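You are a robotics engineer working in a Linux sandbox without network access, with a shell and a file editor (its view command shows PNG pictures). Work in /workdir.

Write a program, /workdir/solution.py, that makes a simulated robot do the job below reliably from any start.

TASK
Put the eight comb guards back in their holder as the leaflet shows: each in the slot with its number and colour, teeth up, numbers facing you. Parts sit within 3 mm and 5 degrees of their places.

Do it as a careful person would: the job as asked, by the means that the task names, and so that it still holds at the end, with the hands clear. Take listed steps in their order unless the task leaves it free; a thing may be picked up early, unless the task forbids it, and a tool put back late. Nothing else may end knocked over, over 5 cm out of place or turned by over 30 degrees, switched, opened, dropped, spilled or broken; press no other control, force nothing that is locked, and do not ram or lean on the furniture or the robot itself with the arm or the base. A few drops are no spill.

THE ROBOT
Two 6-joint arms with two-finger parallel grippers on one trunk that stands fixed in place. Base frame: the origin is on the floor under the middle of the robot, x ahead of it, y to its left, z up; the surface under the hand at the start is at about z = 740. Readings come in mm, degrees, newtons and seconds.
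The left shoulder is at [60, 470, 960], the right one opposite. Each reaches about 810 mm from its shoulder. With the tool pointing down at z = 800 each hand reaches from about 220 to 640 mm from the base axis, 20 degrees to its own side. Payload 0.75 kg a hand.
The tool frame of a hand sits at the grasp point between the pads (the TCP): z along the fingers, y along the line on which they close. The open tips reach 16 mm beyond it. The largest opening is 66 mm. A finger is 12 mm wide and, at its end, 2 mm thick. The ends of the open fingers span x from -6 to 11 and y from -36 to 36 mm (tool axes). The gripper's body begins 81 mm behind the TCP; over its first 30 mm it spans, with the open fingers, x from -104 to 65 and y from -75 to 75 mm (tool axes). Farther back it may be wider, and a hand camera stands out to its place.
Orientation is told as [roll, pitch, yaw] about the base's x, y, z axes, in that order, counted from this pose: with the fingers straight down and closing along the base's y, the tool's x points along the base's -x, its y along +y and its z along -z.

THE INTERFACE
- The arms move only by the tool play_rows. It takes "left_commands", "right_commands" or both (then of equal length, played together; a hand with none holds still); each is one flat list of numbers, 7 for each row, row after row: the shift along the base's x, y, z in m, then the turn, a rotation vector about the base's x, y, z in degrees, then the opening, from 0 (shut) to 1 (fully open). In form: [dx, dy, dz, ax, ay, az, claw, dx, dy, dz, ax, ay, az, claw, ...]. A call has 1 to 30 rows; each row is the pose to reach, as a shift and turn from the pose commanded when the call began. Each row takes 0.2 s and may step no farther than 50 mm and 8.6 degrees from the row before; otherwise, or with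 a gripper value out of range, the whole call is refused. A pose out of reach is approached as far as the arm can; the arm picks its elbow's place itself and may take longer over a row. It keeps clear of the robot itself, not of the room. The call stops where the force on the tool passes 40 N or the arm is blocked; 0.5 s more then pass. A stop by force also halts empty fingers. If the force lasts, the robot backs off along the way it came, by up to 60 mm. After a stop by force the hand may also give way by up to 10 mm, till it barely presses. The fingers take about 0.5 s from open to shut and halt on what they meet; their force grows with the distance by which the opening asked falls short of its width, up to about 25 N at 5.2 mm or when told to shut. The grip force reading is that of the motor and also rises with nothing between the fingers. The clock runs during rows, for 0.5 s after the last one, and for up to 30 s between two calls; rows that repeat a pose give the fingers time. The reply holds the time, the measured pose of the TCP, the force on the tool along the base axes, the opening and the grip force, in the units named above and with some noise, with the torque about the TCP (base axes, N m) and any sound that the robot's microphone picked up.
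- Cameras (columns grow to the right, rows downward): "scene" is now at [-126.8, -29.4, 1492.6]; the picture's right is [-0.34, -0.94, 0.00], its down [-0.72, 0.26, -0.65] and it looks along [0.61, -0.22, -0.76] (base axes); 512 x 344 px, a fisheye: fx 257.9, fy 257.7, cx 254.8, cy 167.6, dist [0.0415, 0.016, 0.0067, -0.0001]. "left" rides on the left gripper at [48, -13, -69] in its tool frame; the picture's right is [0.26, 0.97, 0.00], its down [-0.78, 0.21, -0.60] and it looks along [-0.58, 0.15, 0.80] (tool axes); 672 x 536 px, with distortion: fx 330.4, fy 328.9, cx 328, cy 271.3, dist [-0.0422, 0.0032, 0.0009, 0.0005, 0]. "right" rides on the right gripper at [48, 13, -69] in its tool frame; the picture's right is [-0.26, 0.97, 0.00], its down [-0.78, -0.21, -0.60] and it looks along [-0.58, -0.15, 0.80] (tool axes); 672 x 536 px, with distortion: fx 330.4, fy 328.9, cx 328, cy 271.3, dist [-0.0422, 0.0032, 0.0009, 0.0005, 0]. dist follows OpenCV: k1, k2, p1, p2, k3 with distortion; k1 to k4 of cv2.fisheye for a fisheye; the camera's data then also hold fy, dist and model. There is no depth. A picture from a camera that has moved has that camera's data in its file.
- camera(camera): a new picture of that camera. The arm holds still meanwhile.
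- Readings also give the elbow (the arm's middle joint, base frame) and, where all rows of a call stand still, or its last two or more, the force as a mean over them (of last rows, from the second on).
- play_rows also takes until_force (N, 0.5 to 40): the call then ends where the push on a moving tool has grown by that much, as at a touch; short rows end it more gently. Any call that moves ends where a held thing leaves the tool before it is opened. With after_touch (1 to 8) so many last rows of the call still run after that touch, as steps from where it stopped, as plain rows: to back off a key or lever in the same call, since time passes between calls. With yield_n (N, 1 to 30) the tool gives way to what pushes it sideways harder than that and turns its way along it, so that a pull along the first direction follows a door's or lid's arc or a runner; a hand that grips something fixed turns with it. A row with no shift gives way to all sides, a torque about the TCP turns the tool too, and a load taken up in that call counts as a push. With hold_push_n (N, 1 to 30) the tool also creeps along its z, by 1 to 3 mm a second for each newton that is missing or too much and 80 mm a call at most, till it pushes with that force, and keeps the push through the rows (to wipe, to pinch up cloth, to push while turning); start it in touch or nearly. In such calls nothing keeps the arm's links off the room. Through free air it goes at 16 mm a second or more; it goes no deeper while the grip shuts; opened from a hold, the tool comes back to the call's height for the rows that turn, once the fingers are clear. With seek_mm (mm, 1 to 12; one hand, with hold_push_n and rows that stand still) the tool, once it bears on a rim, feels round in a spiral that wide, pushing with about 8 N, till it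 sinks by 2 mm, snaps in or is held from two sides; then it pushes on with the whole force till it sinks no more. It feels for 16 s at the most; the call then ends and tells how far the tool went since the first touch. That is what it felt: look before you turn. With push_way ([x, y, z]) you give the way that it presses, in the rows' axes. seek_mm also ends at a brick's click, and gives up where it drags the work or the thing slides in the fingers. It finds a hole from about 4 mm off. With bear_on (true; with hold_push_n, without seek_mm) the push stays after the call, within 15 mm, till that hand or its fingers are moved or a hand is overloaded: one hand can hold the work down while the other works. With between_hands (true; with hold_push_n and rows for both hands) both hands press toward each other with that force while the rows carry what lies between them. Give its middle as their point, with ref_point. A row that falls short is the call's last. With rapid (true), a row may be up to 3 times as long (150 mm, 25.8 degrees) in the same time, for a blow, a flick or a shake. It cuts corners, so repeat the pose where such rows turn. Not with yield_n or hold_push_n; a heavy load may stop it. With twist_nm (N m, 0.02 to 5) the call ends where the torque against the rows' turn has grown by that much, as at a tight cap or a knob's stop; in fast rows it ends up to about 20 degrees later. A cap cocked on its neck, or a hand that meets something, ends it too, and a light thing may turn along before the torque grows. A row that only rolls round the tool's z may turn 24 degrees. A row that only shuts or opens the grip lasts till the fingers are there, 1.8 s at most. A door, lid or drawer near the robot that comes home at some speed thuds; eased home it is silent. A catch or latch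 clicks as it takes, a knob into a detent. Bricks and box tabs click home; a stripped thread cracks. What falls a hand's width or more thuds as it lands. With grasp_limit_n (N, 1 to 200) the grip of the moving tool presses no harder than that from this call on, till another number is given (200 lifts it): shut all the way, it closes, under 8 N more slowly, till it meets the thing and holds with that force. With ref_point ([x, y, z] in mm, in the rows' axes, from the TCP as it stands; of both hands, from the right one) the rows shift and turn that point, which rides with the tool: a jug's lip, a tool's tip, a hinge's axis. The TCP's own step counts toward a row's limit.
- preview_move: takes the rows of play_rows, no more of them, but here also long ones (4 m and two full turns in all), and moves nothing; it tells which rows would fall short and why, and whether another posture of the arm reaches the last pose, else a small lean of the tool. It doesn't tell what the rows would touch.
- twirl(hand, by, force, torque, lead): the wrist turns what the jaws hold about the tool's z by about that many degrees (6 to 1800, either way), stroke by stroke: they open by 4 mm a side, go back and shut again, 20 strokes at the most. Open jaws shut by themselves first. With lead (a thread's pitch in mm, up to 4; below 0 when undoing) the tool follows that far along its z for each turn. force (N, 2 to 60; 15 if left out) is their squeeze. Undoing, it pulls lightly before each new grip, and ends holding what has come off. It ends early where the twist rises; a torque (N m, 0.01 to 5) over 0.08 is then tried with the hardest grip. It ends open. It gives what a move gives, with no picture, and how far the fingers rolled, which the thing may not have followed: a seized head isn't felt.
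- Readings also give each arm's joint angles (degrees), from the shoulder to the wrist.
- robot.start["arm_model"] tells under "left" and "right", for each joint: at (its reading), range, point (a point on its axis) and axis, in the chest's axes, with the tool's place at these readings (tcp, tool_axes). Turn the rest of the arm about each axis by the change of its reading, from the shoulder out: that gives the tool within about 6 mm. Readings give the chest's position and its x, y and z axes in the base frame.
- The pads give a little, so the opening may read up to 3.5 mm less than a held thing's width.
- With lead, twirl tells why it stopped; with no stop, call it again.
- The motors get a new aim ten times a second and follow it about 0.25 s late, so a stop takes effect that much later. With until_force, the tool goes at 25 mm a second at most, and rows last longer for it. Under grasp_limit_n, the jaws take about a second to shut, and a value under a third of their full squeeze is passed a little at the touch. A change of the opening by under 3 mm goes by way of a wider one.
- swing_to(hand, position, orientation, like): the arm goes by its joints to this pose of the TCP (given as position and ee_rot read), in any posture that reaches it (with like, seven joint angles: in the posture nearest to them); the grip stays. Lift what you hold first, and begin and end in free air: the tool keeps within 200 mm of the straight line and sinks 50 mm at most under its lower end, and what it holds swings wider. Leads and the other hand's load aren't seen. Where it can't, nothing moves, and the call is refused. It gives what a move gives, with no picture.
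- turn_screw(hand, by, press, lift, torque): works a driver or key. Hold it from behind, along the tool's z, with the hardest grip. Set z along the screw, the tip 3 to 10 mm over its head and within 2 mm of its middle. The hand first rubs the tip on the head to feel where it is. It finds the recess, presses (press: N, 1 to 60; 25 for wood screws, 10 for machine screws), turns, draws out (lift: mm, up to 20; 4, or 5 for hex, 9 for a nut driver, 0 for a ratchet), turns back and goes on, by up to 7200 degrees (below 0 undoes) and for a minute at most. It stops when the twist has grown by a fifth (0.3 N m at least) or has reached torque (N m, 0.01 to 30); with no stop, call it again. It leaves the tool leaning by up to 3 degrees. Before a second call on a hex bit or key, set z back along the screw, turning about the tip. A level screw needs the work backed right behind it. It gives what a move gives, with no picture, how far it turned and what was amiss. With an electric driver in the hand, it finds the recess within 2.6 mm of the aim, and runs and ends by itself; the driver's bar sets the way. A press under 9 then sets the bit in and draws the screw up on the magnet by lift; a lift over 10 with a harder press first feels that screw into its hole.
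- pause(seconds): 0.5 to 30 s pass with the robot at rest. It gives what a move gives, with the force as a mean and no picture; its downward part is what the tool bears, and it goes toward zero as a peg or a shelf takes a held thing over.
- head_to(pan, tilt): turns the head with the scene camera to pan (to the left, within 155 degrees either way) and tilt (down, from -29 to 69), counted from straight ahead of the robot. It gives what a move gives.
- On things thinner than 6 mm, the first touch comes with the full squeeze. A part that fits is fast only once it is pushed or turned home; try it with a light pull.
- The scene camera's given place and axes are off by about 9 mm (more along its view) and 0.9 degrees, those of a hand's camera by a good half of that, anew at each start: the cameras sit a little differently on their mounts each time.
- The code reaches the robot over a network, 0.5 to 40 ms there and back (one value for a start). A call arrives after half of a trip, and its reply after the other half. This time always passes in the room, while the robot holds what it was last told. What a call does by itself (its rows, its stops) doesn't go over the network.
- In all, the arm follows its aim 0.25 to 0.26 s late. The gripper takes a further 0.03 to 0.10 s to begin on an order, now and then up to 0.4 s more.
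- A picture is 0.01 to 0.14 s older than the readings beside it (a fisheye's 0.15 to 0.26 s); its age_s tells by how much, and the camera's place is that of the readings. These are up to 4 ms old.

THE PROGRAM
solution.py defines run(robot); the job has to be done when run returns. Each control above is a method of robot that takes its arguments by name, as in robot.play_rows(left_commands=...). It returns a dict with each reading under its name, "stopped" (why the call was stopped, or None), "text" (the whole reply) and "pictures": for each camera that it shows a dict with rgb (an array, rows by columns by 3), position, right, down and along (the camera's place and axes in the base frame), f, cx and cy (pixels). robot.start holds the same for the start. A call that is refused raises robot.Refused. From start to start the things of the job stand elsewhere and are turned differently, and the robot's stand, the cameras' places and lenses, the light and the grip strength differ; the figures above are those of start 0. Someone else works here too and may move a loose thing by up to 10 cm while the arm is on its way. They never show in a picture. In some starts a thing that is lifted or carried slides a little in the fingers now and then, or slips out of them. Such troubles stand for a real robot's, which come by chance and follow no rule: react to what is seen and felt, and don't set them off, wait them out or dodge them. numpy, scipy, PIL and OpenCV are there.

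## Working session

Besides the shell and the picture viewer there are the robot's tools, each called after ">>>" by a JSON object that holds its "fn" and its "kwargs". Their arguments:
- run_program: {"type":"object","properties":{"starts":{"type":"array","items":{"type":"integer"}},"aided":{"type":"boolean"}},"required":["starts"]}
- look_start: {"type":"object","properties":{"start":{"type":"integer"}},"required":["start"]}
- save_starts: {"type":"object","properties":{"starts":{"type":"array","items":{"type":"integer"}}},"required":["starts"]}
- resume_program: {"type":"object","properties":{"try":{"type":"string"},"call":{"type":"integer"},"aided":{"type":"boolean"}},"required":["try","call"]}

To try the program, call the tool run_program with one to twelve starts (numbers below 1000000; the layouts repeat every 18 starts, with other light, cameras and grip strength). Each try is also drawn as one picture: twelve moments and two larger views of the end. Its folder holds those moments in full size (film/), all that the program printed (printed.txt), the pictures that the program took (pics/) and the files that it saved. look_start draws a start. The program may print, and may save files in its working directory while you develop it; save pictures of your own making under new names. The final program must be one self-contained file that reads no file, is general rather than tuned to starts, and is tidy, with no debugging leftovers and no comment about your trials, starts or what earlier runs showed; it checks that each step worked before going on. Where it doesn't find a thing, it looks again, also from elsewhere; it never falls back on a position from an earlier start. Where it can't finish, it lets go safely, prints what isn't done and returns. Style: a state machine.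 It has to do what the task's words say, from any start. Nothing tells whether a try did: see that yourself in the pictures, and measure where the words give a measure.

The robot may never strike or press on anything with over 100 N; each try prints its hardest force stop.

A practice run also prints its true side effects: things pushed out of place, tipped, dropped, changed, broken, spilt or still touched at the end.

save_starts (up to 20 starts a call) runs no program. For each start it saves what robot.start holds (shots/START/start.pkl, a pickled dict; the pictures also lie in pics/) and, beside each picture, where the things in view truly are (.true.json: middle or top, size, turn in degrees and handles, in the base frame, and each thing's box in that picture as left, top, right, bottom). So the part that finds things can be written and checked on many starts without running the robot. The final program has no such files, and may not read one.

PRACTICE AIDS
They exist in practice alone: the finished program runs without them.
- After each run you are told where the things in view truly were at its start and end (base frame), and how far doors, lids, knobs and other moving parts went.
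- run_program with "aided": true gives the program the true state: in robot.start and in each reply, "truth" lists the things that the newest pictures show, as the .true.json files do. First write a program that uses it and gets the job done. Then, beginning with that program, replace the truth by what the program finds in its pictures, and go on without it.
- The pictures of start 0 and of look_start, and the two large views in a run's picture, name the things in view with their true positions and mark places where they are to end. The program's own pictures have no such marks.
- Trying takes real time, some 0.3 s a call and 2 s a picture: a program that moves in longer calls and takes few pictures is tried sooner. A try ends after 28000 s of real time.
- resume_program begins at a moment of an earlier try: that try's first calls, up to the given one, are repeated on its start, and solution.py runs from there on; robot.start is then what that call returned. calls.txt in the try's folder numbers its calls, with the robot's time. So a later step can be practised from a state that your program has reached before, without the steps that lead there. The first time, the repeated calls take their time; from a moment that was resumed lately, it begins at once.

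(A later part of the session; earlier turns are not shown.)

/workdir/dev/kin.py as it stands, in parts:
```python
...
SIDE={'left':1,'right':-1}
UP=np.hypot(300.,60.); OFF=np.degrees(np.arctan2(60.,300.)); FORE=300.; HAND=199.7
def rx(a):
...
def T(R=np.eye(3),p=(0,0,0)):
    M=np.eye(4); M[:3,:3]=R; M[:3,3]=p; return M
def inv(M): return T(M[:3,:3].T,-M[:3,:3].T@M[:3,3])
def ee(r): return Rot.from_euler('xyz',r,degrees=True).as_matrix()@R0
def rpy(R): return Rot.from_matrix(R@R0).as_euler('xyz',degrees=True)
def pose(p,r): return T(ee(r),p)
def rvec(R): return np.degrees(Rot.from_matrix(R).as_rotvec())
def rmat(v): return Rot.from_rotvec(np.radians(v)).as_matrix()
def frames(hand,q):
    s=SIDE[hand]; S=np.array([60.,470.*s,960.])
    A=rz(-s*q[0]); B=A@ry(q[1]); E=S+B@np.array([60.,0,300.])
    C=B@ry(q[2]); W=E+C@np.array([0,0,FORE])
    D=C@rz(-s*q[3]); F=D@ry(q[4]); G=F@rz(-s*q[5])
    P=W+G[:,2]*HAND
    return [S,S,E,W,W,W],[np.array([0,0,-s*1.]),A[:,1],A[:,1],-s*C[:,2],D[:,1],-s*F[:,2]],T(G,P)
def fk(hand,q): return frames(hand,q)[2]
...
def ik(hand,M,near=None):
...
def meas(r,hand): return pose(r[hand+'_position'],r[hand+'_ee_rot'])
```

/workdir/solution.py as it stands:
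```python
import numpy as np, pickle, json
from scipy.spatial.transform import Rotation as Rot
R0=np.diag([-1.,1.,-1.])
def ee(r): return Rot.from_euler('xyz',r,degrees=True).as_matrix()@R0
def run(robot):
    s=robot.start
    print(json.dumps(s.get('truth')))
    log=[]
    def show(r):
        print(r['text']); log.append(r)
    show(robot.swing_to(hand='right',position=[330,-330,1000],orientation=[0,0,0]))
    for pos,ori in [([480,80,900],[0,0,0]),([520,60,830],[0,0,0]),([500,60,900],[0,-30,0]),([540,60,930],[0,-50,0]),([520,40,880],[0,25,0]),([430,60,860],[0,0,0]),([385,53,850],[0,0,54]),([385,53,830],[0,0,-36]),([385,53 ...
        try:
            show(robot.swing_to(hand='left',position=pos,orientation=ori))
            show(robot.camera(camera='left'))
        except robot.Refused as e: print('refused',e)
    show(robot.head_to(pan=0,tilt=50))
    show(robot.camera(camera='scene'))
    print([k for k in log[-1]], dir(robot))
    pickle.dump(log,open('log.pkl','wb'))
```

```bash
cd /workdir && sed -i 's/np.hypot(300.,60.)/np.hypot(300.,59.55)/; s/arctan2(60.,300.)/arctan2(59.55,300.)/; s/np.array(\[60.,0,300.\])/np.array([59.55,0,300.])/' dev/kin.py && cat > dev/explib.py <<'E'
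np.set_printoptions(precision=2,suppress=True,linewidth=170)
class X:
    def __init__(s,robot):
        s.r=robot; s.last=robot.start; s.cmd={h:meas(robot.start,h) for h in SIDE}; s.claw={h:1. for h in SIDE}; s.log=[]
    def note(s,kind,hand,r,**k):
        if 'left_position' in r: s.last=r
        s.log.append(dict(kind=kind,hand=hand,cmd={h:s.cmd[h].copy() for h in SIDE},r=r,**k))
        if r['stopped']: print('STOPPED',r['stopped'])
    def swing(s,hand,M):
        q=ik(hand,M)
        r=s.r.swing_to(hand=hand,position=M[:3,3].tolist(),orientation=rpy(M[:3,:3]).tolist(),like=[float(v) for v in np.insert(q,2,0)])
        s.cmd[hand]=M.copy(); s.note('swing',hand,r); return r
    def rows(s,hand,Ms,claw=None,**k):
        C=s.cmd[hand]; rows=[]
        if claw is not None: s.claw[hand]=claw
        for M in Ms: rows+=list((M[:3,3]-C[:3,3])/1000)+list(rvec(M[:3,:3]@C[:3,:3].T))+[s.claw[hand]]
        r=s.r.play_rows(**{hand+'_commands':[float(v) for v in rows]},**k)
        s.cmd[hand]=Ms[-1].copy(); s.note('rows',hand,r,Ms=Ms); return r
    def line(s,hand,M,step=35,ang=7,hold=0,**k):
        C=s.cmd[hand]; d=M[:3,3]-C[:3,3]; w=rvec(M[:3,:3]@C[:3,:3].T)
        n=int(max(1,np.ceil(np.linalg.norm(d)/step),np.ceil(np.linalg.norm(w)/ang)))
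        Ms=[T(rmat(w*i/n)@C[:3,:3],C[:3,3]+d*i/n) for i in range(1,n+1)]+[M]*hold
        for i in range(0,len(Ms),30): r=s.rows(hand,Ms[i:i+30],**k)
        return r
    def pic(s,cam):
        r=s.r.camera(camera=cam); s.note('pic',cam,r,last=s.last); return r['pictures'][cam]
    def err(s,hand,tag=''):
        M=meas(s.last,hand); qc=ik(hand,s.cmd[hand]); qm=ik(hand,M)
        print(tag,'t',s.last['t'],'qc',qc,'qm-qc',qm-qc,'dp',M[:3,3]-s.cmd[hand][:3,3],'F',s.last[hand+'_contact_force'],list(s.last['pictures']))
    def save(s): pickle.dump(s.log,open('log.pkl','wb'))
E
cat > dev/e1.py <<'E'
def run(robot):
    x=X(robot)
    x.swing('right',pose([330,-330,1000],[0,0,0])); x.err('right')
    M=pose([560,70,900],[0,-45,0])
    x.swing('left',M); x.err('left','swing')
    for i in range(4):
        x.note('pause','left',robot.pause(seconds=[.5,1,2,5][i])); x.err('left','pause')
    print(robot.preview_move(left_commands=[0.01,0,0,0,0,0,1])['text'])
    print(robot.preview_move(left_commands=[0.2,0,0,0,0,0,1]))
    q0=ik('left',M)
    for j in range(6):
        q=q0.copy()
        st=[.3,.4,.5,.6,.6,.6][j]
        for sg,n in((-1,8),(1,12),(-1,4)):
            for i in range(n):
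                q[j]+=sg*st*(-1 if j==2 else 1)
                x.rows('left',[fk('left',q)]); x.err('left',f'j{j} {sg}')
    print(x.last['text'])
    x.save()
E
cat dev/kin.py dev/explib.py dev/e1.py > solution.py
```

```text
(no output)
```

>>> {"fn": "run_program", "kwargs": {"starts": [0]}}

```text
start 0: the program ran to its end; ended at 119 s after 152 calls; force stops 0; side effects: none; picture: runs/004_start0/film.png
truly, at the start (base frame, mm): yellow comb guard middle [574.0, -305.0, 766.0], turned -16.0 degrees; teal comb guard middle [456.0, 78.0, 767.0], turned 6.0 degrees; pink comb guard middle [314.0, -321.0, 768.0], turned -149.0 degrees; green comb guard middle [582.0, 391.0, 769.0], turned 17.0 degrees; orange comb guard middle [620.0, 301.0, 770.0], turned -90.0 degrees; blue comb guard middle [488.0, -177.0, 771.0], turned -101.0 degrees; red comb guard middle [455.0, 407.0, 772.0], turned 67.0 degrees; white comb guard middle [385.0, 53.0, 773.0], turned -36.0 degrees
truly, at the end (base frame, mm): yellow comb guard middle [574.0, -305.0, 766.0], turned -16.0 degrees; teal comb guard middle [456.0, 78.0, 767.0], turned 6.0 degrees; pink comb guard middle [314.0, -321.0, 768.0], turned -149.0 degrees; green comb guard middle [582.0, 391.0, 769.0], turned 17.0 degrees; orange comb guard middle [620.0, 301.0, 770.0], turned -90.0 degrees; blue comb guard middle [488.0, -177.0, 771.0], turned -101.0 degrees; red comb guard middle [455.0, 407.0, 772.0], turned 67.0 degrees; white comb guard middle [385.0, 53.0, 773.0], turned -36.0 degrees; comb guard leaflet middle [768.0, 72.0, 873.0], turned -95.0 degrees
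.18  70.08] qm-qc [0.01 1.48 0.31 0.02 0.01 0.27] dp [ -2.2   2.2 -18.4] F [-3.9, 6.0, -0.2] []
j5 1 t 111.7 qc [ 48.11  44.21  63.7  -44.93  48.18  70.68] qm-qc [ 0.    1.53  0.21  0.35  0.06 -0.46] dp [ -2.5   1.9 -18.8] F [3.4, -4.7, -0.4] []
j5 1 t 112.4 qc [ 48.11  44.21  63.7  -44.93  48.18  71.28] qm-qc [-0.    1.49  0.27  0.26  0.   -0.26] dp [ -2.4   2.  -18.6] F [-0.7, 0.9, 0.2] []
j5 1 t 113.1 qc [ 48.11  44.21  63.7  -44.93  48.18  71.88] qm-qc [-0.01  1.44  0.39  0.   -0.11  0.08] dp [ -2.1   2.2 -18.3] F [5.6, -6.4, -0.2] []
j5 1 t 113.8 qc [ 48.11  44.21  63.7  -44.93  48.18  72.48] qm-qc [-0.01  1.5   0.23  0.39  0.22 -0.55] dp [ -2.6   2.6 -18.8] F [-7.5, 9.9, -2.3] []
j5 1 t 114.6 qc [ 48.11  44.21  63.7  -44.93  48.18  73.08] qm-qc [-0.    1.47  0.31  0.26  0.13 -0.24] dp [ -2.6   2.5 -18.7] F [-0.6, 0.4, 0.4] []
j5 1 t 115.3 qc [ 48.11  44.21  63.7  -44.93  48.18  73.68] qm-qc [ 0.    1.5   0.19  0.28  0.27 -0.16] dp [ -2.5   2.6 -18.5] F [-1.3, 1.5, -1.4] []
j5 1 t 116.0 qc [ 48.11  44.21  63.7  -44.93  48.18  74.28] qm-qc [-0.    1.51  0.17  0.34  0.17 -0.31] dp [ -2.4   2.2 -18.4] F [2.3, -3.0, 1.0] []
j5 -1 t 116.7 qc [ 48.11  44.21  63.7  -44.93  48.18  73.68] qm-qc [0.01 1.52 0.17 0.32 0.19 0.03] dp [ -2.5   2.2 -18.5] F [3.0, -2.1, -0.2] []
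j5 -1 t 117.4 qc [ 48.11  44.21  63.7  -44.93  48.18  73.08] qm-qc [-0.02  1.46  0.31  0.33  0.01  0.21] dp [ -2.5   2.2 -18.6] F [5.7, -8.0, 0.4] []
j5 -1 t 118.1 qc [ 48.11  44.21  63.7  -44.93  48.18  72.48] qm-qc [-0.    1.45  0.32  0.29  0.06  0.26] dp [ -2.6   2.3 -18.6] F [-6.3, 7.7, -1.1] []
j5 -1 t 118.8 qc [ 48.11  44.21  63.7  -44.93  48.18  71.88] qm-qc [0.   1.47 0.25 0.3  0.11 0.11] dp [ -2.5   2.2 -18.4] F [-5.6, 7.2, -1.3] []
t: 118.8
left_position: [557.5, 72.2, 881.6]
left_ee_rot: [1.5, -43.6, -0.8]
left_contact_force: [-5.6, 7.2, -1.3]
left_ft_torque: [-0.31, -0.11, -0.25]
left_width: 66.0
left_grasp_force: 0.0
left_joint angles: [48.1, 45.7, 0.0, 63.9, -44.5, 48.3, 71.9]
left_elbow: [230.9, 279.2, 1127.0]
right_position: [329.0, -330.8, 994.9]
right_ee_rot: [-0.4, 0.9, 0.1]
right_contact_force: [1.0, 0.7, 0.0]
right_ft_torque: [0.02, -0.03, -0.02]
right_width: 66.0
right_grasp_force: 0.0
right_joint angles: [27.3, -8.4, 0.0, 112.1, 0.1, 77.4, 27.2]
right_elbow: [73.1, -462.9, 1265.0]
left joints allow a turn about the tool's z of: [240.0, -100.0]
chest position: [-0.2, 0.0, 960.0]
chest axes: [[1.0, 0.0, 0.0], [0.0, 1.0, 0.0], [0.0, 0.0, 1.0]]
head pan, tilt: [-20.1, 49.8]
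```

```bash
cd /workdir; head -14 runs/004_start0/printed.txt | cut -c1-600; grep "^j" runs/004_start0/printed.txt | sed 's/qc \[[^]]*\]//; s/\[\]//' | head -120 | cut -c1-140
```

```text
 t 1.5 qc [ 27.41  -9.08 111.77   0.    77.3   27.41] qm-qc [ 0.22  1.8  -0.09 -0.11  0.26  0.03] dp [ 0.2  1.  -9.1] F [11.8, 6.6, 1.9] []
swing t 3.2 qc [ 48.11  44.21  63.7  -44.93  48.18  71.88] qm-qc [ 0.08  0.25  0.96  0.7   0.31 -0.28] dp [ -4.9   2.9 -10.5] F [-13.8, 13.4, 2.4] []
pause t 4.2 qc [ 48.11  44.21  63.7  -44.93  48.18  71.88] qm-qc [ 0.06  0.33  0.87  0.48  0.17 -0.23] dp [ -4.1   2.6 -10.3] F [-12.5, 13.1, 1.9] []
pause t 5.7 qc [ 48.11  44.21  63.7  -44.93  48.18  71.88] qm-qc [ 0.03  0.33  0.82  0.56  0.09 -0.33] dp [ -3.8   2.4 -10.1] F [-11.3, 10.8, 1.9] []
pause t 8.2 qc [ 48.11  44.21  63.7  -44.93  48.18  71.88] qm-qc [ 0.03  0.38  0.72  0.47  0.1  -0.29] dp [-3.4  2.2 -9.8] F [-9.0, 10.1, 2.6] []
pause t 13.7 qc [ 48.11  44.21  63.7  -44.93  48.18  71.88] qm-qc [ 0.03  0.51  0.55  0.38  0.06 -0.19] dp [-2.8  1.8 -9.9] F [-6.2, 5.8, 1.9] []
every row is in reach
{'stopped': None, 'text': 'left hand would fall short: row 1 (row 1: joint 2 at its end (1 is at the shoulder); short by 111.0 mm and 0.0 degrees; no clear posture reaches the last pose from here)', 'left hand would fall short': 'row 1 (row 1: joint 2 at its end (1 is at the shoulder); short by 111.0 mm and 0.0 degrees; no clear posture reaches the last pose from here)', 'pictures': {}}
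j0 -1 t 14.4 qc [ 47.81  44.21  63.7  -44.93  48.18  71.88] qm-qc [ 0.03  0.5   0.59  0.46 -0.18 -0.37] dp [ -2.89   0.98 -10.  ] F [-6.0, 5.3, 1.7] []
j0 -1 t 15.2 qc [ 47.51  44.21  63.7  -44.93  48.18  71.88] qm-qc [ 0.07  0.49  0.47  0.56 -0.12 -0.33] dp [-3.06  0.34 -9.3 ] F [-13.9, 15.2, 1.1] []
j0 -1 t 15.9 qc [ 47.21  44.21  63.7  -44.93  48.18  71.88] qm-qc [ 0.23  0.61  0.18  0.57  0.19 -0.3 ] dp [-3.72 -0.8  -9.1 ] F [-14.4, 15.3, 1.9] []
j0 -1 t 16.6 qc [ 46.91  44.21  63.7  -44.93  48.18  71.88] qm-qc [ 0.21  0.64  0.19  0.58  0.09 -0.38] dp [-3.57 -0.96 -9.4 ] F [-3.5, 2.4, 2.4] []
j0 -1 t 17.3 qc [ 46.61  44.21  63.7  -44.93  48.18  71.88] qm-qc [ 0.23  0.67  0.08  0.6   0.22 -0.57] dp [-3.5  -1.03 -9.1 ] F [-5.3, 7.0, 2.3] []
j0 -1 t 18.0 qc [ 46.31  44.21  63.7  -44.93  48.18  71.88] qm-qc [ 0.06  0.63  0.22  0.55  0.14 -0.38] dp [-2.62  0.6  -9.4 ] F [-9.4, 9.2, 1.3] []
j0 -1 t 14.4  qm-qc [ 0.03  0.5   0.59  0.46 -0.18 -0.37] dp [ -2.89   0.98 -10.  ] F [-6.0, 5.3, 1.7] 
j0 -1 t 15.2  qm-qc [ 0.07  0.49  0.47  0.56 -0.12 -0.33] dp [-3.06  0.34 -9.3 ] F [-13.9, 15.2, 1.1] 
j0 -1 t 15.9  qm-qc [ 0.23  0.61  0.18  0.57  0.19 -0.3 ] dp [-3.72 -0.8  -9.1 ] F [-14.4, 15.3, 1.9] 
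j0 -1 t 16.6  qm-qc [ 0.21  0.64  0.19  0.58  0.09 -0.38] dp [-3.57 -0.96 -9.4 ] F [-3.5, 2.4, 2.4] 
j0 -1 t 17.3  qm-qc [ 0.23  0.67  0.08  0.6   0.22 -0.57] dp [-3.5  -1.03 -9.1 ] F [-5.3, 7.0, 2.3] 
j0 -1 t 18.0  qm-qc [ 0.06  0.63  0.22  0.55  0.14 -0.38] dp [-2.62  0.6  -9.4 ] F [-9.4, 9.2, 1.3] 
j0 -1 t 18.9  qm-qc [ 0.03  0.71  0.07  0.64  0.07 -0.51] dp [-2.12  0.21 -9.4 ] F [-3.7, 2.6, 1.9] 
j0 -1 t 19.6  qm-qc [ 0.27  0.75 -0.01  0.57  0.32 -0.45] dp [-3.61 -1.29 -9.4 ] F [-6.9, 7.9, 1.5] 
j0 1 t 20.3  qm-qc [-0.05  0.71  0.09  0.54  0.26 -0.42] dp [-1.62  1.71 -9.5 ] F [-6.7, 6.4, 2.2] 
j0 1 t 21.1  qm-qc [-0.34  0.75  0.02  0.68  0.32 -0.52] dp [ 0.18  4.2  -9.8 ] F [-3.3, 1.9, 1.9] 
j0 1 t 21.8  qm-qc [-0.25  0.73  0.09  0.66  0.28 -0.49] dp [-0.5   3.47 -9.9 ] F [-5.0, 6.8, 0.9] 
j0 1 t 22.6  qm-qc [-0.15  0.8   0.17  0.22 -0.    0.33] dp [ -0.47   2.34 -10.3 ] F [1.1, 1.7, 1.0] 
j0 1 t 23.3  qm-qc [-0.15  0.84  0.07  0.21  0.14  0.3 ] dp [ -0.32   2.5  -10.2 ] F [0.3, 1.8, 3.7] 
j0 1 t 24.0  qm-qc [-0.14  0.71  0.34  0.02 -0.05  0.44] dp [ -0.56   2.64 -10.1 ] F [-4.1, 5.6, 1.5] 
j0 1 t 24.7  qm-qc [-0.01  0.83  0.17 -0.1   0.    0.44] dp [ -0.89   1.38 -10.1 ] F [-1.5, 3.6, 2.1] 
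j0 1 t 25.4  qm-qc [-0.16  0.84  0.18  0.    0.05  0.42] dp [ -0.1   2.8 -10.5] F [-0.3, -0.1, 1.3] 
j0 1 t 26.1  qm-qc [ 0.02  0.79  0.24 -0.03  0.13  0.43] dp [ -1.4    1.71 -10.3 ] F [-4.3, 7.3, 0.9] 
j0 1 t 26.9  qm-qc [-0.13  0.82  0.22  0.1   0.12  0.31] dp [ -0.58   2.81 -10.7 ] F [-0.3, 0.2, 1.4] 
j0 1 t 27.6  qm-qc [-0.1   0.9   0.33  0.03 -0.13  0.34] dp [ -0.86   2.2  -12.  ] F [6.0, -7.7, 1.4] 
j0 1 t 28.3  qm-qc [-0.17  0.86  0.46  0.11 -0.18  0.2 ] dp [ -0.71   2.98 -12.5 ] F [-1.0, 3.1, 0.2] 
j0 -1 t 29.0  qm-qc [ 0.08  0.82  0.55  0.11 -0.32  0.12] dp [ -2.66   0.6  -12.6 ] F [4.0, -6.6, 2.0] 
j0 -1 t 29.7  qm-qc [ 0.16  0.87  0.48  0.36 -0.19 -0.  ] dp [ -3.58   0.01 -13.2 ] F [-7.7, 8.8, 0.6] 
j0 -1 t 30.4  qm-qc [ 0.04  0.8   0.57  0.38 -0.29 -0.09] dp [ -2.9    0.91 -13.  ] F [3.6, -5.4, 1.9] 
j0 -1 t 31.2  qm-qc [ 0.14  0.84  0.54  0.22 -0.25  0.31] dp [ -3.3   0.2 -13. ] F [-3.0, 2.2, 0.7] 
j1 -1 t 31.9  qm-qc [ 0.16  1.28  0.47  0.13 -0.01 -0.13] dp [ -3.57   1.   -17.41] F [-5.0, 4.7, -0.7] 
j1 -1 t 32.6  qm-qc [ 0.14  1.69  0.36  0.31  0.12 -0.18] dp [ -3.82   1.38 -21.62] F [-8.4, 9.2, -2.6] 
j1 -1 t 33.4  qm-qc [0.15 2.11 0.29 0.11 0.07 0.02] dp [ -3.55   1.33 -25.34] F [7.3, -9.4, -1.3] 
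j1 -1 t 34.1  qm-qc [ 0.12  2.41  0.44  0.23 -0.03 -0.34] dp [ -4.05   1.76 -29.86] F [-4.8, 4.6, -6.3] 
j1 -1 t 34.8  qm-qc [0.13 2.8  0.38 0.24 0.14 0.05] dp [ -4.24   2.27 -33.88] F [0.4, -1.1, -5.8] 
j1 -1 t 35.5  qm-qc [0.12 3.1  0.34 0.22 0.17 0.05] dp [ -4.11   2.46 -36.9 ] F [8.4, -10.4, -4.1] 
j1 -1 t 36.2  qm-qc [ 0.13  3.06  0.2   0.27  0.32 -0.06] dp [ -3.85   2.12 -35.83] F [11.1, -11.9, -4.2] 
j1 -1 t 36.9  qm-qc [0.12 3.13 0.29 0.08 0.31 0.15] dp [ -3.58   2.46 -36.85] F [7.8, -10.7, -4.9] 
j1 1 t 37.6  qm-qc [0.09 2.65 0.35 0.14 0.2  0.08] dp [ -3.35   2.32 -32.03] F [6.6, -8.6, -3.0] 
j1 1 t 38.4  qm-qc [ 0.07  2.24  0.45 -0.02  0.07  0.28] dp [ -2.91   2.36 -27.7 ] F [12.2, -14.5, -1.5] 
j1 1 t 39.1  qm-qc [ 0.08  1.83  0.47 -0.04  0.11  0.45] dp [ -2.84   2.27 -23.28] F [4.7, -5.3, -2.7] 
j1 1 t 39.8  qm-qc [ 0.05  1.43  0.43  0.17  0.02 -0.15] dp [ -2.65   1.76 -18.96] F [2.1, -3.1, -0.8] 
j1 1 t 40.7  qm-qc [ 0.05  0.98  0.58  0.24 -0.36 -0.08] dp [ -2.65   0.63 -14.84] F [-6.2, 7.3, -0.5] 
j1 1 t 41.4  qm-qc [ 0.06  0.65  0.45  0.37 -0.2   0.09] dp [ -2.52   0.38 -10.62] F [-4.3, 5.3, 2.2] 
j1 1 t 42.1  qm-qc [ 0.07  0.38  0.29  0.34 -0.09 -0.11] dp [-2.07  0.   -6.71] F [-5.9, 6.0, 1.6] 
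j1 1 t 42.8  qm-qc [ 0.05  0.24  0.36  0.35 -0.15 -0.03] dp [-2.   0.1 -5.5] F [-2.1, 1.5, 3.1] 
j1 1 t 43.5  qm-qc [ 0.05  0.17  0.43  0.29 -0.22  0.08] dp [-2.01  0.08 -4.99] F [-1.6, 1.0, 5.1] 
j1 1 t 44.3  qm-qc [ 0.06  0.56  0.4   0.36  0.16 -0.37] dp [-2.8   1.53 -9.49] F [-14.5, 16.8, 0.6] 
j1 1 t 45.0  qm-qc [0.05 0.34 0.41 0.21 0.12 0.04] dp [-2.27  1.46 -6.89] F [-3.4, 2.1, 4.2] 
j1 1 t 45.7  qm-qc [ 0.04  0.38  0.45  0.09 -0.    0.21] dp [-2.12  1.37 -7.19] F [-6.1, 6.4, 3.1] 
j1 -1 t 46.4  qm-qc [ 0.03  0.91  0.37  0.29  0.07 -0.06] dp [ -2.67   1.86 -12.89] F [-6.1, 7.0, 0.5] 
j1 -1 t 47.1  qm-qc [ 0.05  1.36  0.25  0.3   0.2  -0.01] dp [ -3.     2.13 -17.19] F [-5.8, 6.8, -0.6] 
j1 -1 t 47.8  qm-qc [ 0.05  1.75  0.23  0.17  0.21 -0.01] dp [ -3.01   2.58 -21.19] F [2.0, -2.0, -2.0] 
j1 -1 t 48.7  qm-qc [ 0.01  2.1   0.29  0.37  0.1  -0.1 ] dp [ -3.4   2.8 -25.6] F [3.9, -4.2, -1.4] 
j2 -1 t 49.6  qm-qc [ 0.    2.03  0.12  0.21  0.18 -0.02] dp [ -2.63   2.77 -23.5 ] F [5.5, -6.6, -0.8] 
j2 -1 t 50.6  qm-qc [ 0.04  2.04 -0.12  0.26  0.1  -0.17] dp [ -2.34   1.42 -22.01] F [10.3, -11.5, -1.1] 
j2 -1 t 51.3  qm-qc [-0.01  2.05 -0.23  0.27 -0.16 -0.02] dp [ -1.53   0.75 -21.24] F [7.8, -9.5, -1.8] 
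j2 -1 t 52.0  qm-qc [ 0.02  2.09 -0.05  0.09 -0.06  0.25] dp [ -2.2    1.66 -22.49] F [5.7, -6.0, -2.3] 
j2 -1 t 52.7  qm-qc [ 0.03  2.06 -0.29  0.14 -0.06  0.11] dp [ -1.66   0.75 -20.66] F [10.3, -11.0, -2.3] 
j2 -1 t 53.4  qm-qc [ 0.02  2.08 -0.08  0.13 -0.06  0.24] dp [ -2.29   1.72 -22.15] F [8.6, -8.8, -2.5] 
j2 -1 t 54.1  qm-qc [ 0.03  2.02  0.15  0.07 -0.12  0.37] dp [ -2.91   2.26 -22.65] F [10.1, -11.9, -1.8] 
j2 -1 t 54.8  qm-qc [ 0.01  2.06 -0.16  0.09 -0.08  0.3 ] dp [ -2.01   1.59 -21.18] F [9.5, -10.7, -1.8] 
j2 1 t 55.5  qm-qc [ 0.02  2.05  0.37  0.2  -0.06  0.23] dp [ -3.91   3.26 -24.65] F [-1.2, 1.2, -2.3] 
j2 1 t 56.3  qm-qc [0.03 2.02 0.6  0.31 0.03 0.02] dp [ -4.79   4.12 -26.05] F [-6.4, 6.5, -2.5] 
j2 1 t 57.0  qm-qc [0.01 1.98 0.86 0.13 0.1  0.08] dp [ -5.06   5.35 -27.06] F [-2.9, 3.5, -2.3] 
j2 1 t 57.7  qm-qc [0.   1.96 0.94 0.05 0.   0.15] dp [ -4.9    5.26 -27.29] F [-6.2, 5.1, -3.9] 
j2 1 t 58.4  qm-qc [-0.02  1.97  1.16  0.06 -0.04  0.16] dp [ -5.33   5.95 -28.84] F [-4.9, 5.7, -3.4] 
j2 1 t 59.1  qm-qc [ 0.    1.91  0.59  0.29  0.04 -0.1 ] dp [ -4.04   3.72 -25.11] F [-7.1, 8.2, -4.6] 
j2 1 t 59.9  qm-qc [ 0.01  1.88  0.56  0.4   0.35 -0.37] dp [ -4.33   4.37 -25.1 ] F [-4.5, 4.8, -3.6] 
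j2 1 t 60.6  qm-qc [-0.01  1.87  1.01  0.41  0.2  -0.05] dp [ -5.3   5.4 -27.9] F [-1.7, 1.7, -1.7] 
j2 1 t 61.4  qm-qc [ 0.01  1.85  0.55  0.5   0.19 -0.22] dp [ -4.15   3.51 -25.02] F [-6.8, 7.3, -4.8] 
j2 1 t 62.1  qm-qc [ 0.02  1.9   0.67  0.19  0.35 -0.02] dp [ -4.08   4.49 -25.96] F [-6.2, 7.4, -3.2] 
j2 1 t 62.8  qm-qc [0.02 1.82 0.85 0.18 0.3  0.14] dp [ -4.29   4.75 -26.32] F [-4.9, 6.4, -2.9] 
j2 1 t 63.6  qm-qc [ 0.01  1.78  0.8   0.29 -0.29 -0.03] dp [ -3.69   2.49 -25.4 ] F [7.7, -10.1, -1.1] 
j2 -1 t 64.3  qm-qc [ 0.    1.82  0.39 -0.02 -0.2   0.18] dp [ -2.19   1.95 -22.62] F [10.3, -11.7, -0.9] 
j2 -1 t 65.0  qm-qc [-0.01  1.8   0.3  -0.22 -0.28  0.29] dp [ -1.48   1.79 -21.36] F [6.8, -7.1, -0.6] 
j2 -1 t 65.7  qm-qc [ 0.01  1.8   0.24  0.04 -0.2   0.06] dp [ -2.05   1.51 -21.32] F [6.2, -6.1, -2.6] 
j2 -1 t 66.4  qm-qc [-0.    1.86  0.17  0.07 -0.06  0.28] dp [ -2.1   2.  -21.7] F [9.9, -10.7, -0.6] 
j3 -1 t 67.2  qm-qc [-0.02  1.8   0.44  0.22 -0.17  0.18] dp [ -2.84   2.42 -22.95] F [11.1, -11.8, -1.3] 
j3 -1 t 67.9  qm-qc [-0.01  1.81  0.42  0.78 -0.11 -0.15] dp [ -3.88   2.05 -23.92] F [1.8, -1.5, -2.7] 
j3 -1 t 68.6  qm-qc [-0.02  1.74  0.54  0.45 -0.12 -0.05] dp [ -3.41   2.69 -23.39] F [9.0, -11.2, -0.5] 
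j3 -1 t 69.5  qm-qc [-0.02  1.74  0.54  0.44 -0.11  0.04] dp [ -3.44   2.64 -23.48] F [2.4, -2.5, -2.6] 
j3 -1 t 70.2  qm-qc [0.02 1.78 0.45 0.44 0.03 0.18] dp [ -3.56   2.51 -23.37] F [-0.1, 0.9, -2.9] 
j3 -1 t 70.9  qm-qc [-0.02  1.75  0.44  0.16  0.    0.07] dp [ -2.67   2.88 -22.48] F [5.1, -6.7, -1.1] 
j3 -1 t 71.6  qm-qc [-0.    1.77  0.39  0.74  0.08 -0.06] dp [ -3.67   2.46 -23.49] F [-1.9, 0.9, -2.3] 
j3 -1 t 72.3  qm-qc [-0.02  1.76  0.35  0.49 -0.03 -0.16] dp [ -2.87   2.26 -22.62] F [7.3, -7.4, -0.3] 
j3 1 t 73.1  qm-qc [-0.01  1.77  0.32 -0.1   0.04 -0.03] dp [ -1.97   2.66 -21.49] F [5.3, -6.4, -1.8] 
j3 1 t 73.8  qm-qc [ 0.02  1.79  0.26  0.08  0.09 -0.2 ] dp [ -2.37   2.38 -21.68] F [4.1, -4.8, -1.8] 
j3 1 t 74.6  qm-qc [-0.03  1.74  0.37  0.33  0.1  -0.26] dp [ -2.76   3.01 -22.27] F [-5.5, 7.1, -2.8] 
j3 1 t 75.3  qm-qc [ 0.    1.74  0.32 -0.13  0.    0.06] dp [ -2.04   2.54 -21.08] F [8.1, -10.5, 0.0] 
j3 1 t 76.0  qm-qc [-0.02  1.72  0.38  0.03 -0.15 -0.05] dp [ -2.21   2.39 -21.49] F [0.2, -1.5, -1.6] 
j3 1 t 76.7  qm-qc [-0.03  1.7   0.39  0.35 -0.18 -0.37] dp [ -2.68   2.15 -21.72] F [-1.9, 2.0, -2.5] 
j3 1 t 77.5  qm-qc [-0.    1.63  0.51  0.29 -0.13 -0.05] dp [ -3.14   2.42 -21.65] F [-5.6, 5.7, -1.8] 
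j3 1 t 78.3  qm-qc [ 0.01  1.65  0.45 -0.01 -0.05  0.01] dp [ -2.6   2.7 -21. ] F [-1.9, 3.7, -1.2] 
j3 1 t 79.1  qm-qc [ 0.02  1.73  0.27  0.19  0.01 -0.14] dp [ -2.65   2.19 -21.06] F [-2.2, 3.1, -1.8] 
j3 1 t 80.0  qm-qc [-0.01  1.61  0.51  0.15 -0.22 -0.12] dp [ -2.79   2.39 -21.13] F [-2.4, 3.5, -2.7] 
j3 1 t 80.7  qm-qc [-0.01  1.69  0.37  0.47  0.08 -0.18] dp [ -3.33   2.8  -21.81] F [-6.9, 8.3, -2.9] 
j3 1 t 81.4  qm-qc [-0.02  1.64  0.44 -0.11  0.   -0.03] dp [ -2.36   3.22 -20.7 ] F [2.0, -0.6, -1.6] 
j3 -1 t 82.1  qm-qc [-0.01  1.65  0.4   0.5   0.03 -0.05] dp [ -3.43   2.6  -21.61] F [-2.3, 2.9, -2.2] 
j3 -1 t 82.8  qm-qc [ 0.04  1.65  0.43 -0.09  0.1   0.28] dp [ -2.79   2.99 -20.83] F [7.2, -7.7, -0.2] 
j3 -1 t 83.5  qm-qc [0.03 1.63 0.45 0.38 0.06 0.14] dp [ -3.55   2.59 -21.56] F [4.3, -6.0, 0.2] 
j3 -1 t 84.3  qm-qc [ 0.02  1.58  0.54 -0.03 -0.02  0.2 ] dp [ -2.9   2.9 -20.8] F [5.2, -6.8, 0.4] 
j4 -1 t 85.0  qm-qc [ 0.02  1.64  0.38  0.17  0.65 -0.14] dp [ -3.35   4.49 -21.27] F [-2.9, 2.4, -1.6] 
j4 -1 t 85.7  qm-qc [ 0.03  1.6   0.47  0.13  0.59 -0.08] dp [ -3.49   4.47 -21.35] F [-6.1, 6.0, -1.7] 
j4 -1 t 86.4  qm-qc [ 0.04  1.67  0.19  0.2   0.84 -0.07] dp [ -3.11   4.36 -20.75] F [-4.9, 4.3, -1.2] 
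j4 -1 t 87.1  qm-qc [ 0.02  1.6   0.27  0.15  0.25 -0.04] dp [ -2.61   2.75 -20.06] F [5.4, -7.9, 0.7] 
j4 -1 t 87.8  qm-qc [-0.01  1.54  0.4   0.22  0.56 -0.23] dp [ -3.     4.33 -20.59] F [-6.2, 6.4, -0.5] 
j4 -1 t 88.5  qm-qc [ 0.01  1.65  0.19  0.18  0.48 -0.02] dp [ -2.48   3.42 -20.44] F [-2.6, 1.0, -0.8] 
j4 -1 t 89.3  qm-qc [-0.    1.6   0.26  0.17  0.07  0.33] dp [ -2.24   2.3  -19.99] F [9.2, -10.0, 0.1] 
j4 -1 t 90.0  qm-qc [0.04 1.65 0.18 0.05 0.66 0.49] dp [ -2.48   3.78 -20.37] F [0.9, -0.9, 0.1] 
j4 1 t 90.7  qm-qc [ 0.03  1.64  0.14  0.3   0.03 -0.2 ] dp [ -2.34   1.5  -19.79] F [3.7, -3.8, -0.6] 
j4 1 t 91.4  qm-qc [ 0.01  1.61  0.31  0.2  -0.4  -0.  ] dp [ -2.28   0.82 -20.14] F [3.3, -3.7, -1.1] 
j4 1 t 92.1  qm-qc [ 0.02  1.65  0.22  0.06 -0.22  0.02] dp [ -2.     1.13 -19.79] F [2.9, -2.2, -0.7] 
j4 1 t 92.8  qm-qc [-0.02  1.55  0.38  0.03 -0.58  0.04] dp [ -1.81   0.75 -19.36] F [3.6, -4.5, -1.5] 
j4 1 t 93.5  qm-qc [ 0.    1.57  0.39  0.4  -0.46 -0.19] dp [ -2.71   0.76 -20.35] F [-3.0, 1.8, -2.1] 
j4 1 t 94.3  qm-qc [-0.01  1.56  0.42  0.24 -0.41 -0.22] dp [ -2.49   1.17 -20.05] F [-0.2, 1.2, -0.7] 
j4 1 t 95.0  qm-qc [-0.    1.59  0.27  0.28 -0.24 -0.23] dp [ -2.35   1.29 -19.67] F [-4.8, 4.7, -2.0] 
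j4 1 t 95.7  qm-qc [-0.02  1.53  0.4   0.34 -0.14 -0.26] dp [ -2.7   2.1 -19.9] F [-6.4, 8.1, -2.1] 
j4 1 t 96.4  qm-qc [-0.03  1.52  0.42  0.24 -0.52 -0.04] dp [ -2.23   1.01 -19.45] F [4.8, -4.8, -1.4] 
j4 1 t 97.1  qm-qc [-0.    1.56  0.38 -0.06 -0.44  0.17] dp [ -1.85   1.23 -19.11] F [3.5, -2.0, -0.5] 
j4 1 t 97.8  qm-qc [-0.05  1.52  0.32  0.56 -0.33 -0.35] dp [ -2.55   1.24 -19.39] F [1.8, -0.8, -1.6] 
j4 1 t 98.5  qm-qc [-0.    1.6   0.26  0.47 -0.45 -0.17] dp [ -2.54   0.45 -19.69] F [4.5, -4.7, -1.6] 
j4 -1 t 99.3  qm-qc [0.   1.58 0.32 0.16 0.16 0.06] dp [ -2.65   2.84 -19.69] F [-2.3, 3.8, -1.4] 
j4 -1 t 100.0  qm-qc [-0.02  1.57  0.28  0.26  0.63 -0.12] dp [ -2.95   4.33 -19.81] F [-6.9, 8.7, -0.8] 
j4 -1 t 100.8  qm-qc [0.01 1.55 0.24 0.27 0.42 0.17] dp [ -2.83   3.21 -19.25] F [-0.9, 0.0, 1.0] 
j4 -1 t 101.5  qm-qc [-0.    1.54  0.21  0.45  0.96 -0.21] dp [ -3.4   4.9 -19.7] F [-5.3, 5.6, -0.2] 
```

```bash
cd /workdir && cat >> dev/kin.py <<'E'
def cam_in_tool(hand):
    s=SIDE[hand]
    r=np.array([0.2588*s,0.9659,0.]); a=np.array([-0.5784,0.155*s,0.8009]); a-=r*(a@r); a/=np.linalg.norm(a); r/=np.linalg.norm(r)
    return T(np.c_[r,np.cross(a,r),a],[48.,-13.*s,-69.])
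def cam_pose(p):
    U,_,V=np.linalg.svd(np.c_[p['right'],p['down'],p['along']]); return T(U@V,p['position'])
LO=np.array([-175,-104,2,-175,-105,-175.]); HI=np.array([175,70,178,175,126,175.])
def ok(hand,M,qmin=30):
    q=ik(hand,M)
    return q is not None and (q>LO+3).all() and (q<HI-3).all() and q[2]>qmin
E
cat > tmp/a.py <<'E'
import sys; sys.path.insert(0,'dev')
from kin import *
np.set_printoptions(precision=4,suppress=True,linewidth=150)
for h in SIDE:
    A=[]
    for s in range(18):
        d=pickle.load(open(f'shots/{s}/start.pkl','rb'))
        A.append(inv(meas(d,h))@cam_pose(d['pictures'][h]))
    A=np.array(A); print(A.mean(0),A.std(0),cam_in_tool(h),sep='\n')
E
python3 tmp/a.py
cat > dev/e2.py <<'E'
def look(hand,cam,target,roll):
    a=np.array(target,float)-cam; a/=np.linalg.norm(a)
    ref=np.array([np.cos(np.radians(roll)),np.sin(np.radians(roll)),0.3]); d=ref-a*(a@ref); d/=np.linalg.norm(d)
    return T(np.c_[np.cross(d,a),d,a],cam)@inv(cam_in_tool(hand))
def run(robot):
    x=X(robot)
    def view(h,M,tag):
        if not ok(h,M,22): print('unreach',tag); return
        try:
            x.swing(h,M); x.note('pause',h,robot.pause(seconds=.5)); x.err(h,tag); x.pic(h)
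        except robot.Refused as e: print(tag,e)
    x.swing('right',pose([330,-330,1000],[0,0,0]))
    for p,o in [([560,110,900],[0,-20,0]),([580,60,880],[0,-40,0]),([520,70,900],[0,-20,0]),([470,20,900],[0,-20,0]),([500,110,860],[0,0,-30]),([540,130,860],[0,-5,-60]),([540,150,850],[0,-20,-90]),([560,180,840],[0,-30,-100]),([480,100,950],[0,0,20]),([500,160,880],[0,10,0])]:
        view('left',pose(p,o),str(p))
    # gripper seen from the other hand
    x.swing('left',pose([380,130,900],[0,0,0]))
    x.swing('right',look('right',np.array([380,-150,980.]),[380,130,980],90)); x.pic('right')
    x.swing('left',pose([380,130,900],[0,0,90])); x.pic('right')
    x.swing('left',pose([380,130,900],[0,0,-90])); x.pic('right')
    x.rows('left',[x.cmd['left']]*3,claw=0); x.pic('right'); x.pic('left')
    x.rows('left',[x.cmd['left']]*3,claw=44/66); x.pic('right'); x.pic('left')
    x.rows('left',[x.cmd['left']]*3,claw=1)
    x.swing('right',pose([330,-330,1000],[0,0,0]))
    G={t['name'].split()[0]:t for t in robot.start['truth']}
    for h,names in(('left',['red','green','orange','teal','white']),('right',['pink','yellow','blue'])):
        if h=='right':
            x.swing('left',pose([330,330,1000],[0,0,0]))
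            for p,o in [([560,-60,900],[0,-30,0]),([520,-50,880],[0,-20,0]),([530,-120,860],[0,-10,70]),([470,-20,900],[0,-20,0])]:
                view('right',pose(p,o),str(p))
        for n in names:
            g=G[n]; c=np.array(g['centre'])
            x.swing(h,pose([min(c[0],450),c[1]+(60*SIDE[h] if abs(c[1])<100 else 0),950],[0,0,0]))
            for k,(dy,pit) in enumerate([(90,0),(0,0),(-90,0),(180,0),(45,-20),(180,-25),(0,-25),(-90,-25),(90,-25)]):
                yaw=(g['yaw']+dy+180)%360-180
                R=ee([0,pit,yaw]); M=T(R,np.r_[c[:2],815]+np.array([0,0,25])-R[:,2]*10)
                view(h,M,f'{n} {dy} {pit}')
    x.save()
E
cat dev/kin.py dev/explib.py dev/e2.py > solution.py
```

```text
[[  0.256   -0.7757  -0.5769  48.0145]
 [  0.9667   0.2054   0.1528 -12.7697]
 [ -0.      -0.5968   0.8024 -67.8172]
 [  0.       0.       0.       1.    ]]
[[0.0009 0.0007 0.0008 0.8022]
 [0.0002 0.0011 0.0011 0.6672]
 [0.0013 0.0008 0.0006 0.2215]
 [0.     0.     0.     0.    ]]
[[  0.2588  -0.7736  -0.5784  48.    ]
 [  0.9659   0.2073   0.155  -13.    ]
 [  0.      -0.5988   0.8009 -69.    ]
 [  0.       0.       0.       1.    ]]
[[ -0.256   -0.7757  -0.5768  47.7403]
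 [  0.9667  -0.2055  -0.1527  12.5246]
 [ -0.0001  -0.5967   0.8025 -68.5678]
 [  0.       0.       0.       1.    ]]
[[0.0011 0.0005 0.0006 0.4768]
 [0.0003 0.0011 0.0011 0.3397]
 [0.0011 0.0005 0.0004 0.5432]
 [0.     0.     0.     0.    ]]
[[ -0.2588  -0.7736  -0.5784  48.    ]
 [  0.9659  -0.2073  -0.155   13.    ]
 [  0.      -0.5988   0.8009 -69.    ]
 [  0.       0.       0.       1.    ]]
```

>>> {"fn": "run_program", "kwargs": {"starts": [0], "aided": true}}

```text
start 0: the program ran to its end; ended at 289 s after 256 calls; force stops 0; side effects: none; picture: runs/005_start0/film.png
truly, at the start (base frame, mm): yellow comb guard middle [574.0, -305.0, 766.0], turned -16.0 degrees; teal comb guard middle [456.0, 78.0, 767.0], turned 6.0 degrees; pink comb guard middle [314.0, -321.0, 768.0], turned -149.0 degrees; green comb guard middle [582.0, 391.0, 769.0], turned 17.0 degrees; orange comb guard middle [620.0, 301.0, 770.0], turned -90.0 degrees; blue comb guard middle [488.0, -177.0, 771.0], turned -101.0 degrees; red comb guard middle [455.0, 407.0, 772.0], turned 67.0 degrees; white comb guard middle [385.0, 53.0, 773.0], turned -36.0 degrees
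truly, at the end (base frame, mm): yellow comb guard middle [574.0, -305.0, 766.0], turned -16.0 degrees; teal comb guard middle [456.0, 78.0, 767.0], turned 6.0 degrees; pink comb guard middle [314.0, -321.0, 768.0], turned -149.0 degrees; green comb guard middle [582.0, 391.0, 769.0], turned 17.0 degrees; orange comb guard middle [620.0, 301.0, 770.0], turned -90.0 degrees; blue comb guard middle [530.0, -156.0, 747.0], turned -76.0 degrees; red comb guard middle [425.0, 411.0, 747.0], turned 71.0 degrees; white comb guard middle [385.0, 53.0, 773.0], turned -36.0 degrees; comb guard leaflet middle [768.0, 72.0, 873.0], turned -95.0 degrees
73.76 33.8 ] qm-qc [ 0.12  0.52  0.32 -0.15  0.21 -0.14] dp [-3.4 -0.4 -6.5] F [-18.4, -4.4, 0.7] []
yellow -90 0 t 233.2 qc [ 17.8   44.19  62.05   0.    73.76 123.8 ] qm-qc [ 0.12  0.64  0.16 -0.23  0.31 -0.01] dp [-3.1 -0.6 -6.8] F [-4.0, -2.9, 2.5] []
yellow 180 0 t 238.4 qc [  17.8    44.19   62.05    0.     73.76 -146.2 ] qm-qc [ 0.05  0.73  0.52  0.06 -0.08  0.03] dp [-3.8 -0.5 -9.4] F [-1.2, 0.6, 2.4] []
yellow 45 -20 t 241.8 qc [ 16.1   31.67  87.68   6.64  41.31 -17.15] qm-qc [ 0.13  2.71  0.01 -0.09  0.36 -0.19] dp [ -7.11  -0.94 -25.6 ] F [9.8, 2.9, -5.1] []
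unreach yellow 180 -25
yellow 0 -25 t 244.4 qc [ 23.83  32.19  88.28 -23.7   42.33  55.07] qm-qc [-0.22  2.1   0.21  0.17 -0.14 -0.27] dp [ -4.44  -3.66 -20.66] F [5.0, 1.0, -4.1] []
yellow -90 -25 t 247.3 qc [ 24.92  62.8   29.89 -19.17 103.53 129.08] qm-qc [-0.06  0.36  0.7   0.01 -0.3  -0.07] dp [-1.76 -1.46 -6.66] F [-23.6, -11.9, 0.5] []
yellow 90 -25 t 251.7 qc [  9.26  36.89  79.68  27.64  55.49 -79.02] qm-qc [ 0.26  2.8  -0.1  -0.59  0.24  0.32] dp [ -7.14  -0.04 -26.06] F [16.8, 3.0, -5.1] []
blue 90 0 t 255.9 qc [34.39 39.6  70.58  0.   69.82 45.39] qm-qc [ 0.07  0.19  0.85  0.    0.1  -0.23] dp [-4.7 -2.4 -5.8] F [-12.3, -6.6, 2.2] []
blue 0 0 t 258.8 qc [ 34.39  39.6   70.58   0.    69.82 135.39] qm-qc [ 0.04  0.58  0.17  0.08  0.3  -0.39] dp [-2.9 -1.3 -6.1] F [-10.6, -6.7, 0.2] []
blue -90 0 t 263.9 qc [  34.39   39.6    70.58    0.     69.82 -134.61] qm-qc [ 0.04  0.6   0.36 -0.06 -0.18  0.46] dp [-2.1 -1.3 -7.2] F [-8.6, -5.3, 0.4] []
blue 180 0 t 266.8 qc [ 34.39  39.6   70.58   0.    69.82 -44.61] qm-qc [ 0.02  0.64  0.3   0.    0.05 -0.28] dp [-2.6 -1.6 -7.2] F [-8.7, -5.7, 1.2] []
blue 45 -20 t 270.5 qc [ 42.26  41.69  69.29 -20.72  73.11 105.05] qm-qc [-0.13  0.4   0.44  0.23 -0.02 -0.29] dp [-2.09 -2.54 -5.9 ] F [-10.2, -10.2, 2.9] []
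blue 180 -25 t 274.4 qc [ 26.62  30.72  90.93  27.76  45.96 -69.72] qm-qc [ 0.22  2.77 -0.21 -0.39  0.43  0.48] dp [ -6.59  -1.55 -24.06] F [13.3, 7.6, -5.1] []
blue 0 -25 t 278.9 qc [ 40.5   58.64  38.1  -15.65 102.83 140.65] qm-qc [-0.14  0.4   0.69  0.08 -0.26 -0.09] dp [-1.41 -2.55 -6.76] F [-18.5, -16.0, -0.1] []
blue -90 -25 t 284.2 qc [  28.2    58.33   38.71   15.87  102.36 -140.05] qm-qc [ 0.16  1.15  0.12 -0.26 -0.01  0.2 ] dp [ -2.85  -0.89 -11.06] F [-6.8, -2.8, 0.6] []
blue 90 -25 t 288.6 qc [ 42.26  30.88  90.65 -27.87  46.42  70.56] qm-qc [-0.2   2.71 -0.08  0.33  0.25 -0.11] dp [ -4.05  -5.41 -24.06] F [9.9, 7.4, -5.9] []
```

```bash
cd /workdir && cat > tmp/a.py <<'E'
import sys; sys.path.insert(0,'dev')
from kin import *
log=pickle.load(open('runs/005_start0/log.pkl','rb'))
P=[l for l in log if l['kind']=='pic']
print(len(P))
def tile(ids,name,cols=3,sc=.75):
    ims=[]
    for i in ids:
        im=cv2.resize(P[i]['r']['pictures'][P[i]['hand']]['rgb'][...,::-1],None,fx=sc,fy=sc,interpolation=cv2.INTER_AREA)
        cv2.putText(im,str(i),(5,25),0,.8,(255,255,255),2); ims.append(im)
    while len(ims)%cols: ims.append(ims[0]*0)
    cv2.imwrite(name,np.vstack([np.hstack(ims[k:k+cols]) for k in range(0,len(ims),cols)]))
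tile(range(0,17),'tmp/t0.png',4,.6)
tile(range(17,len(P)),'tmp/t1.png',9,.3)
E
python3 tmp/a.py
```

```text
84
```

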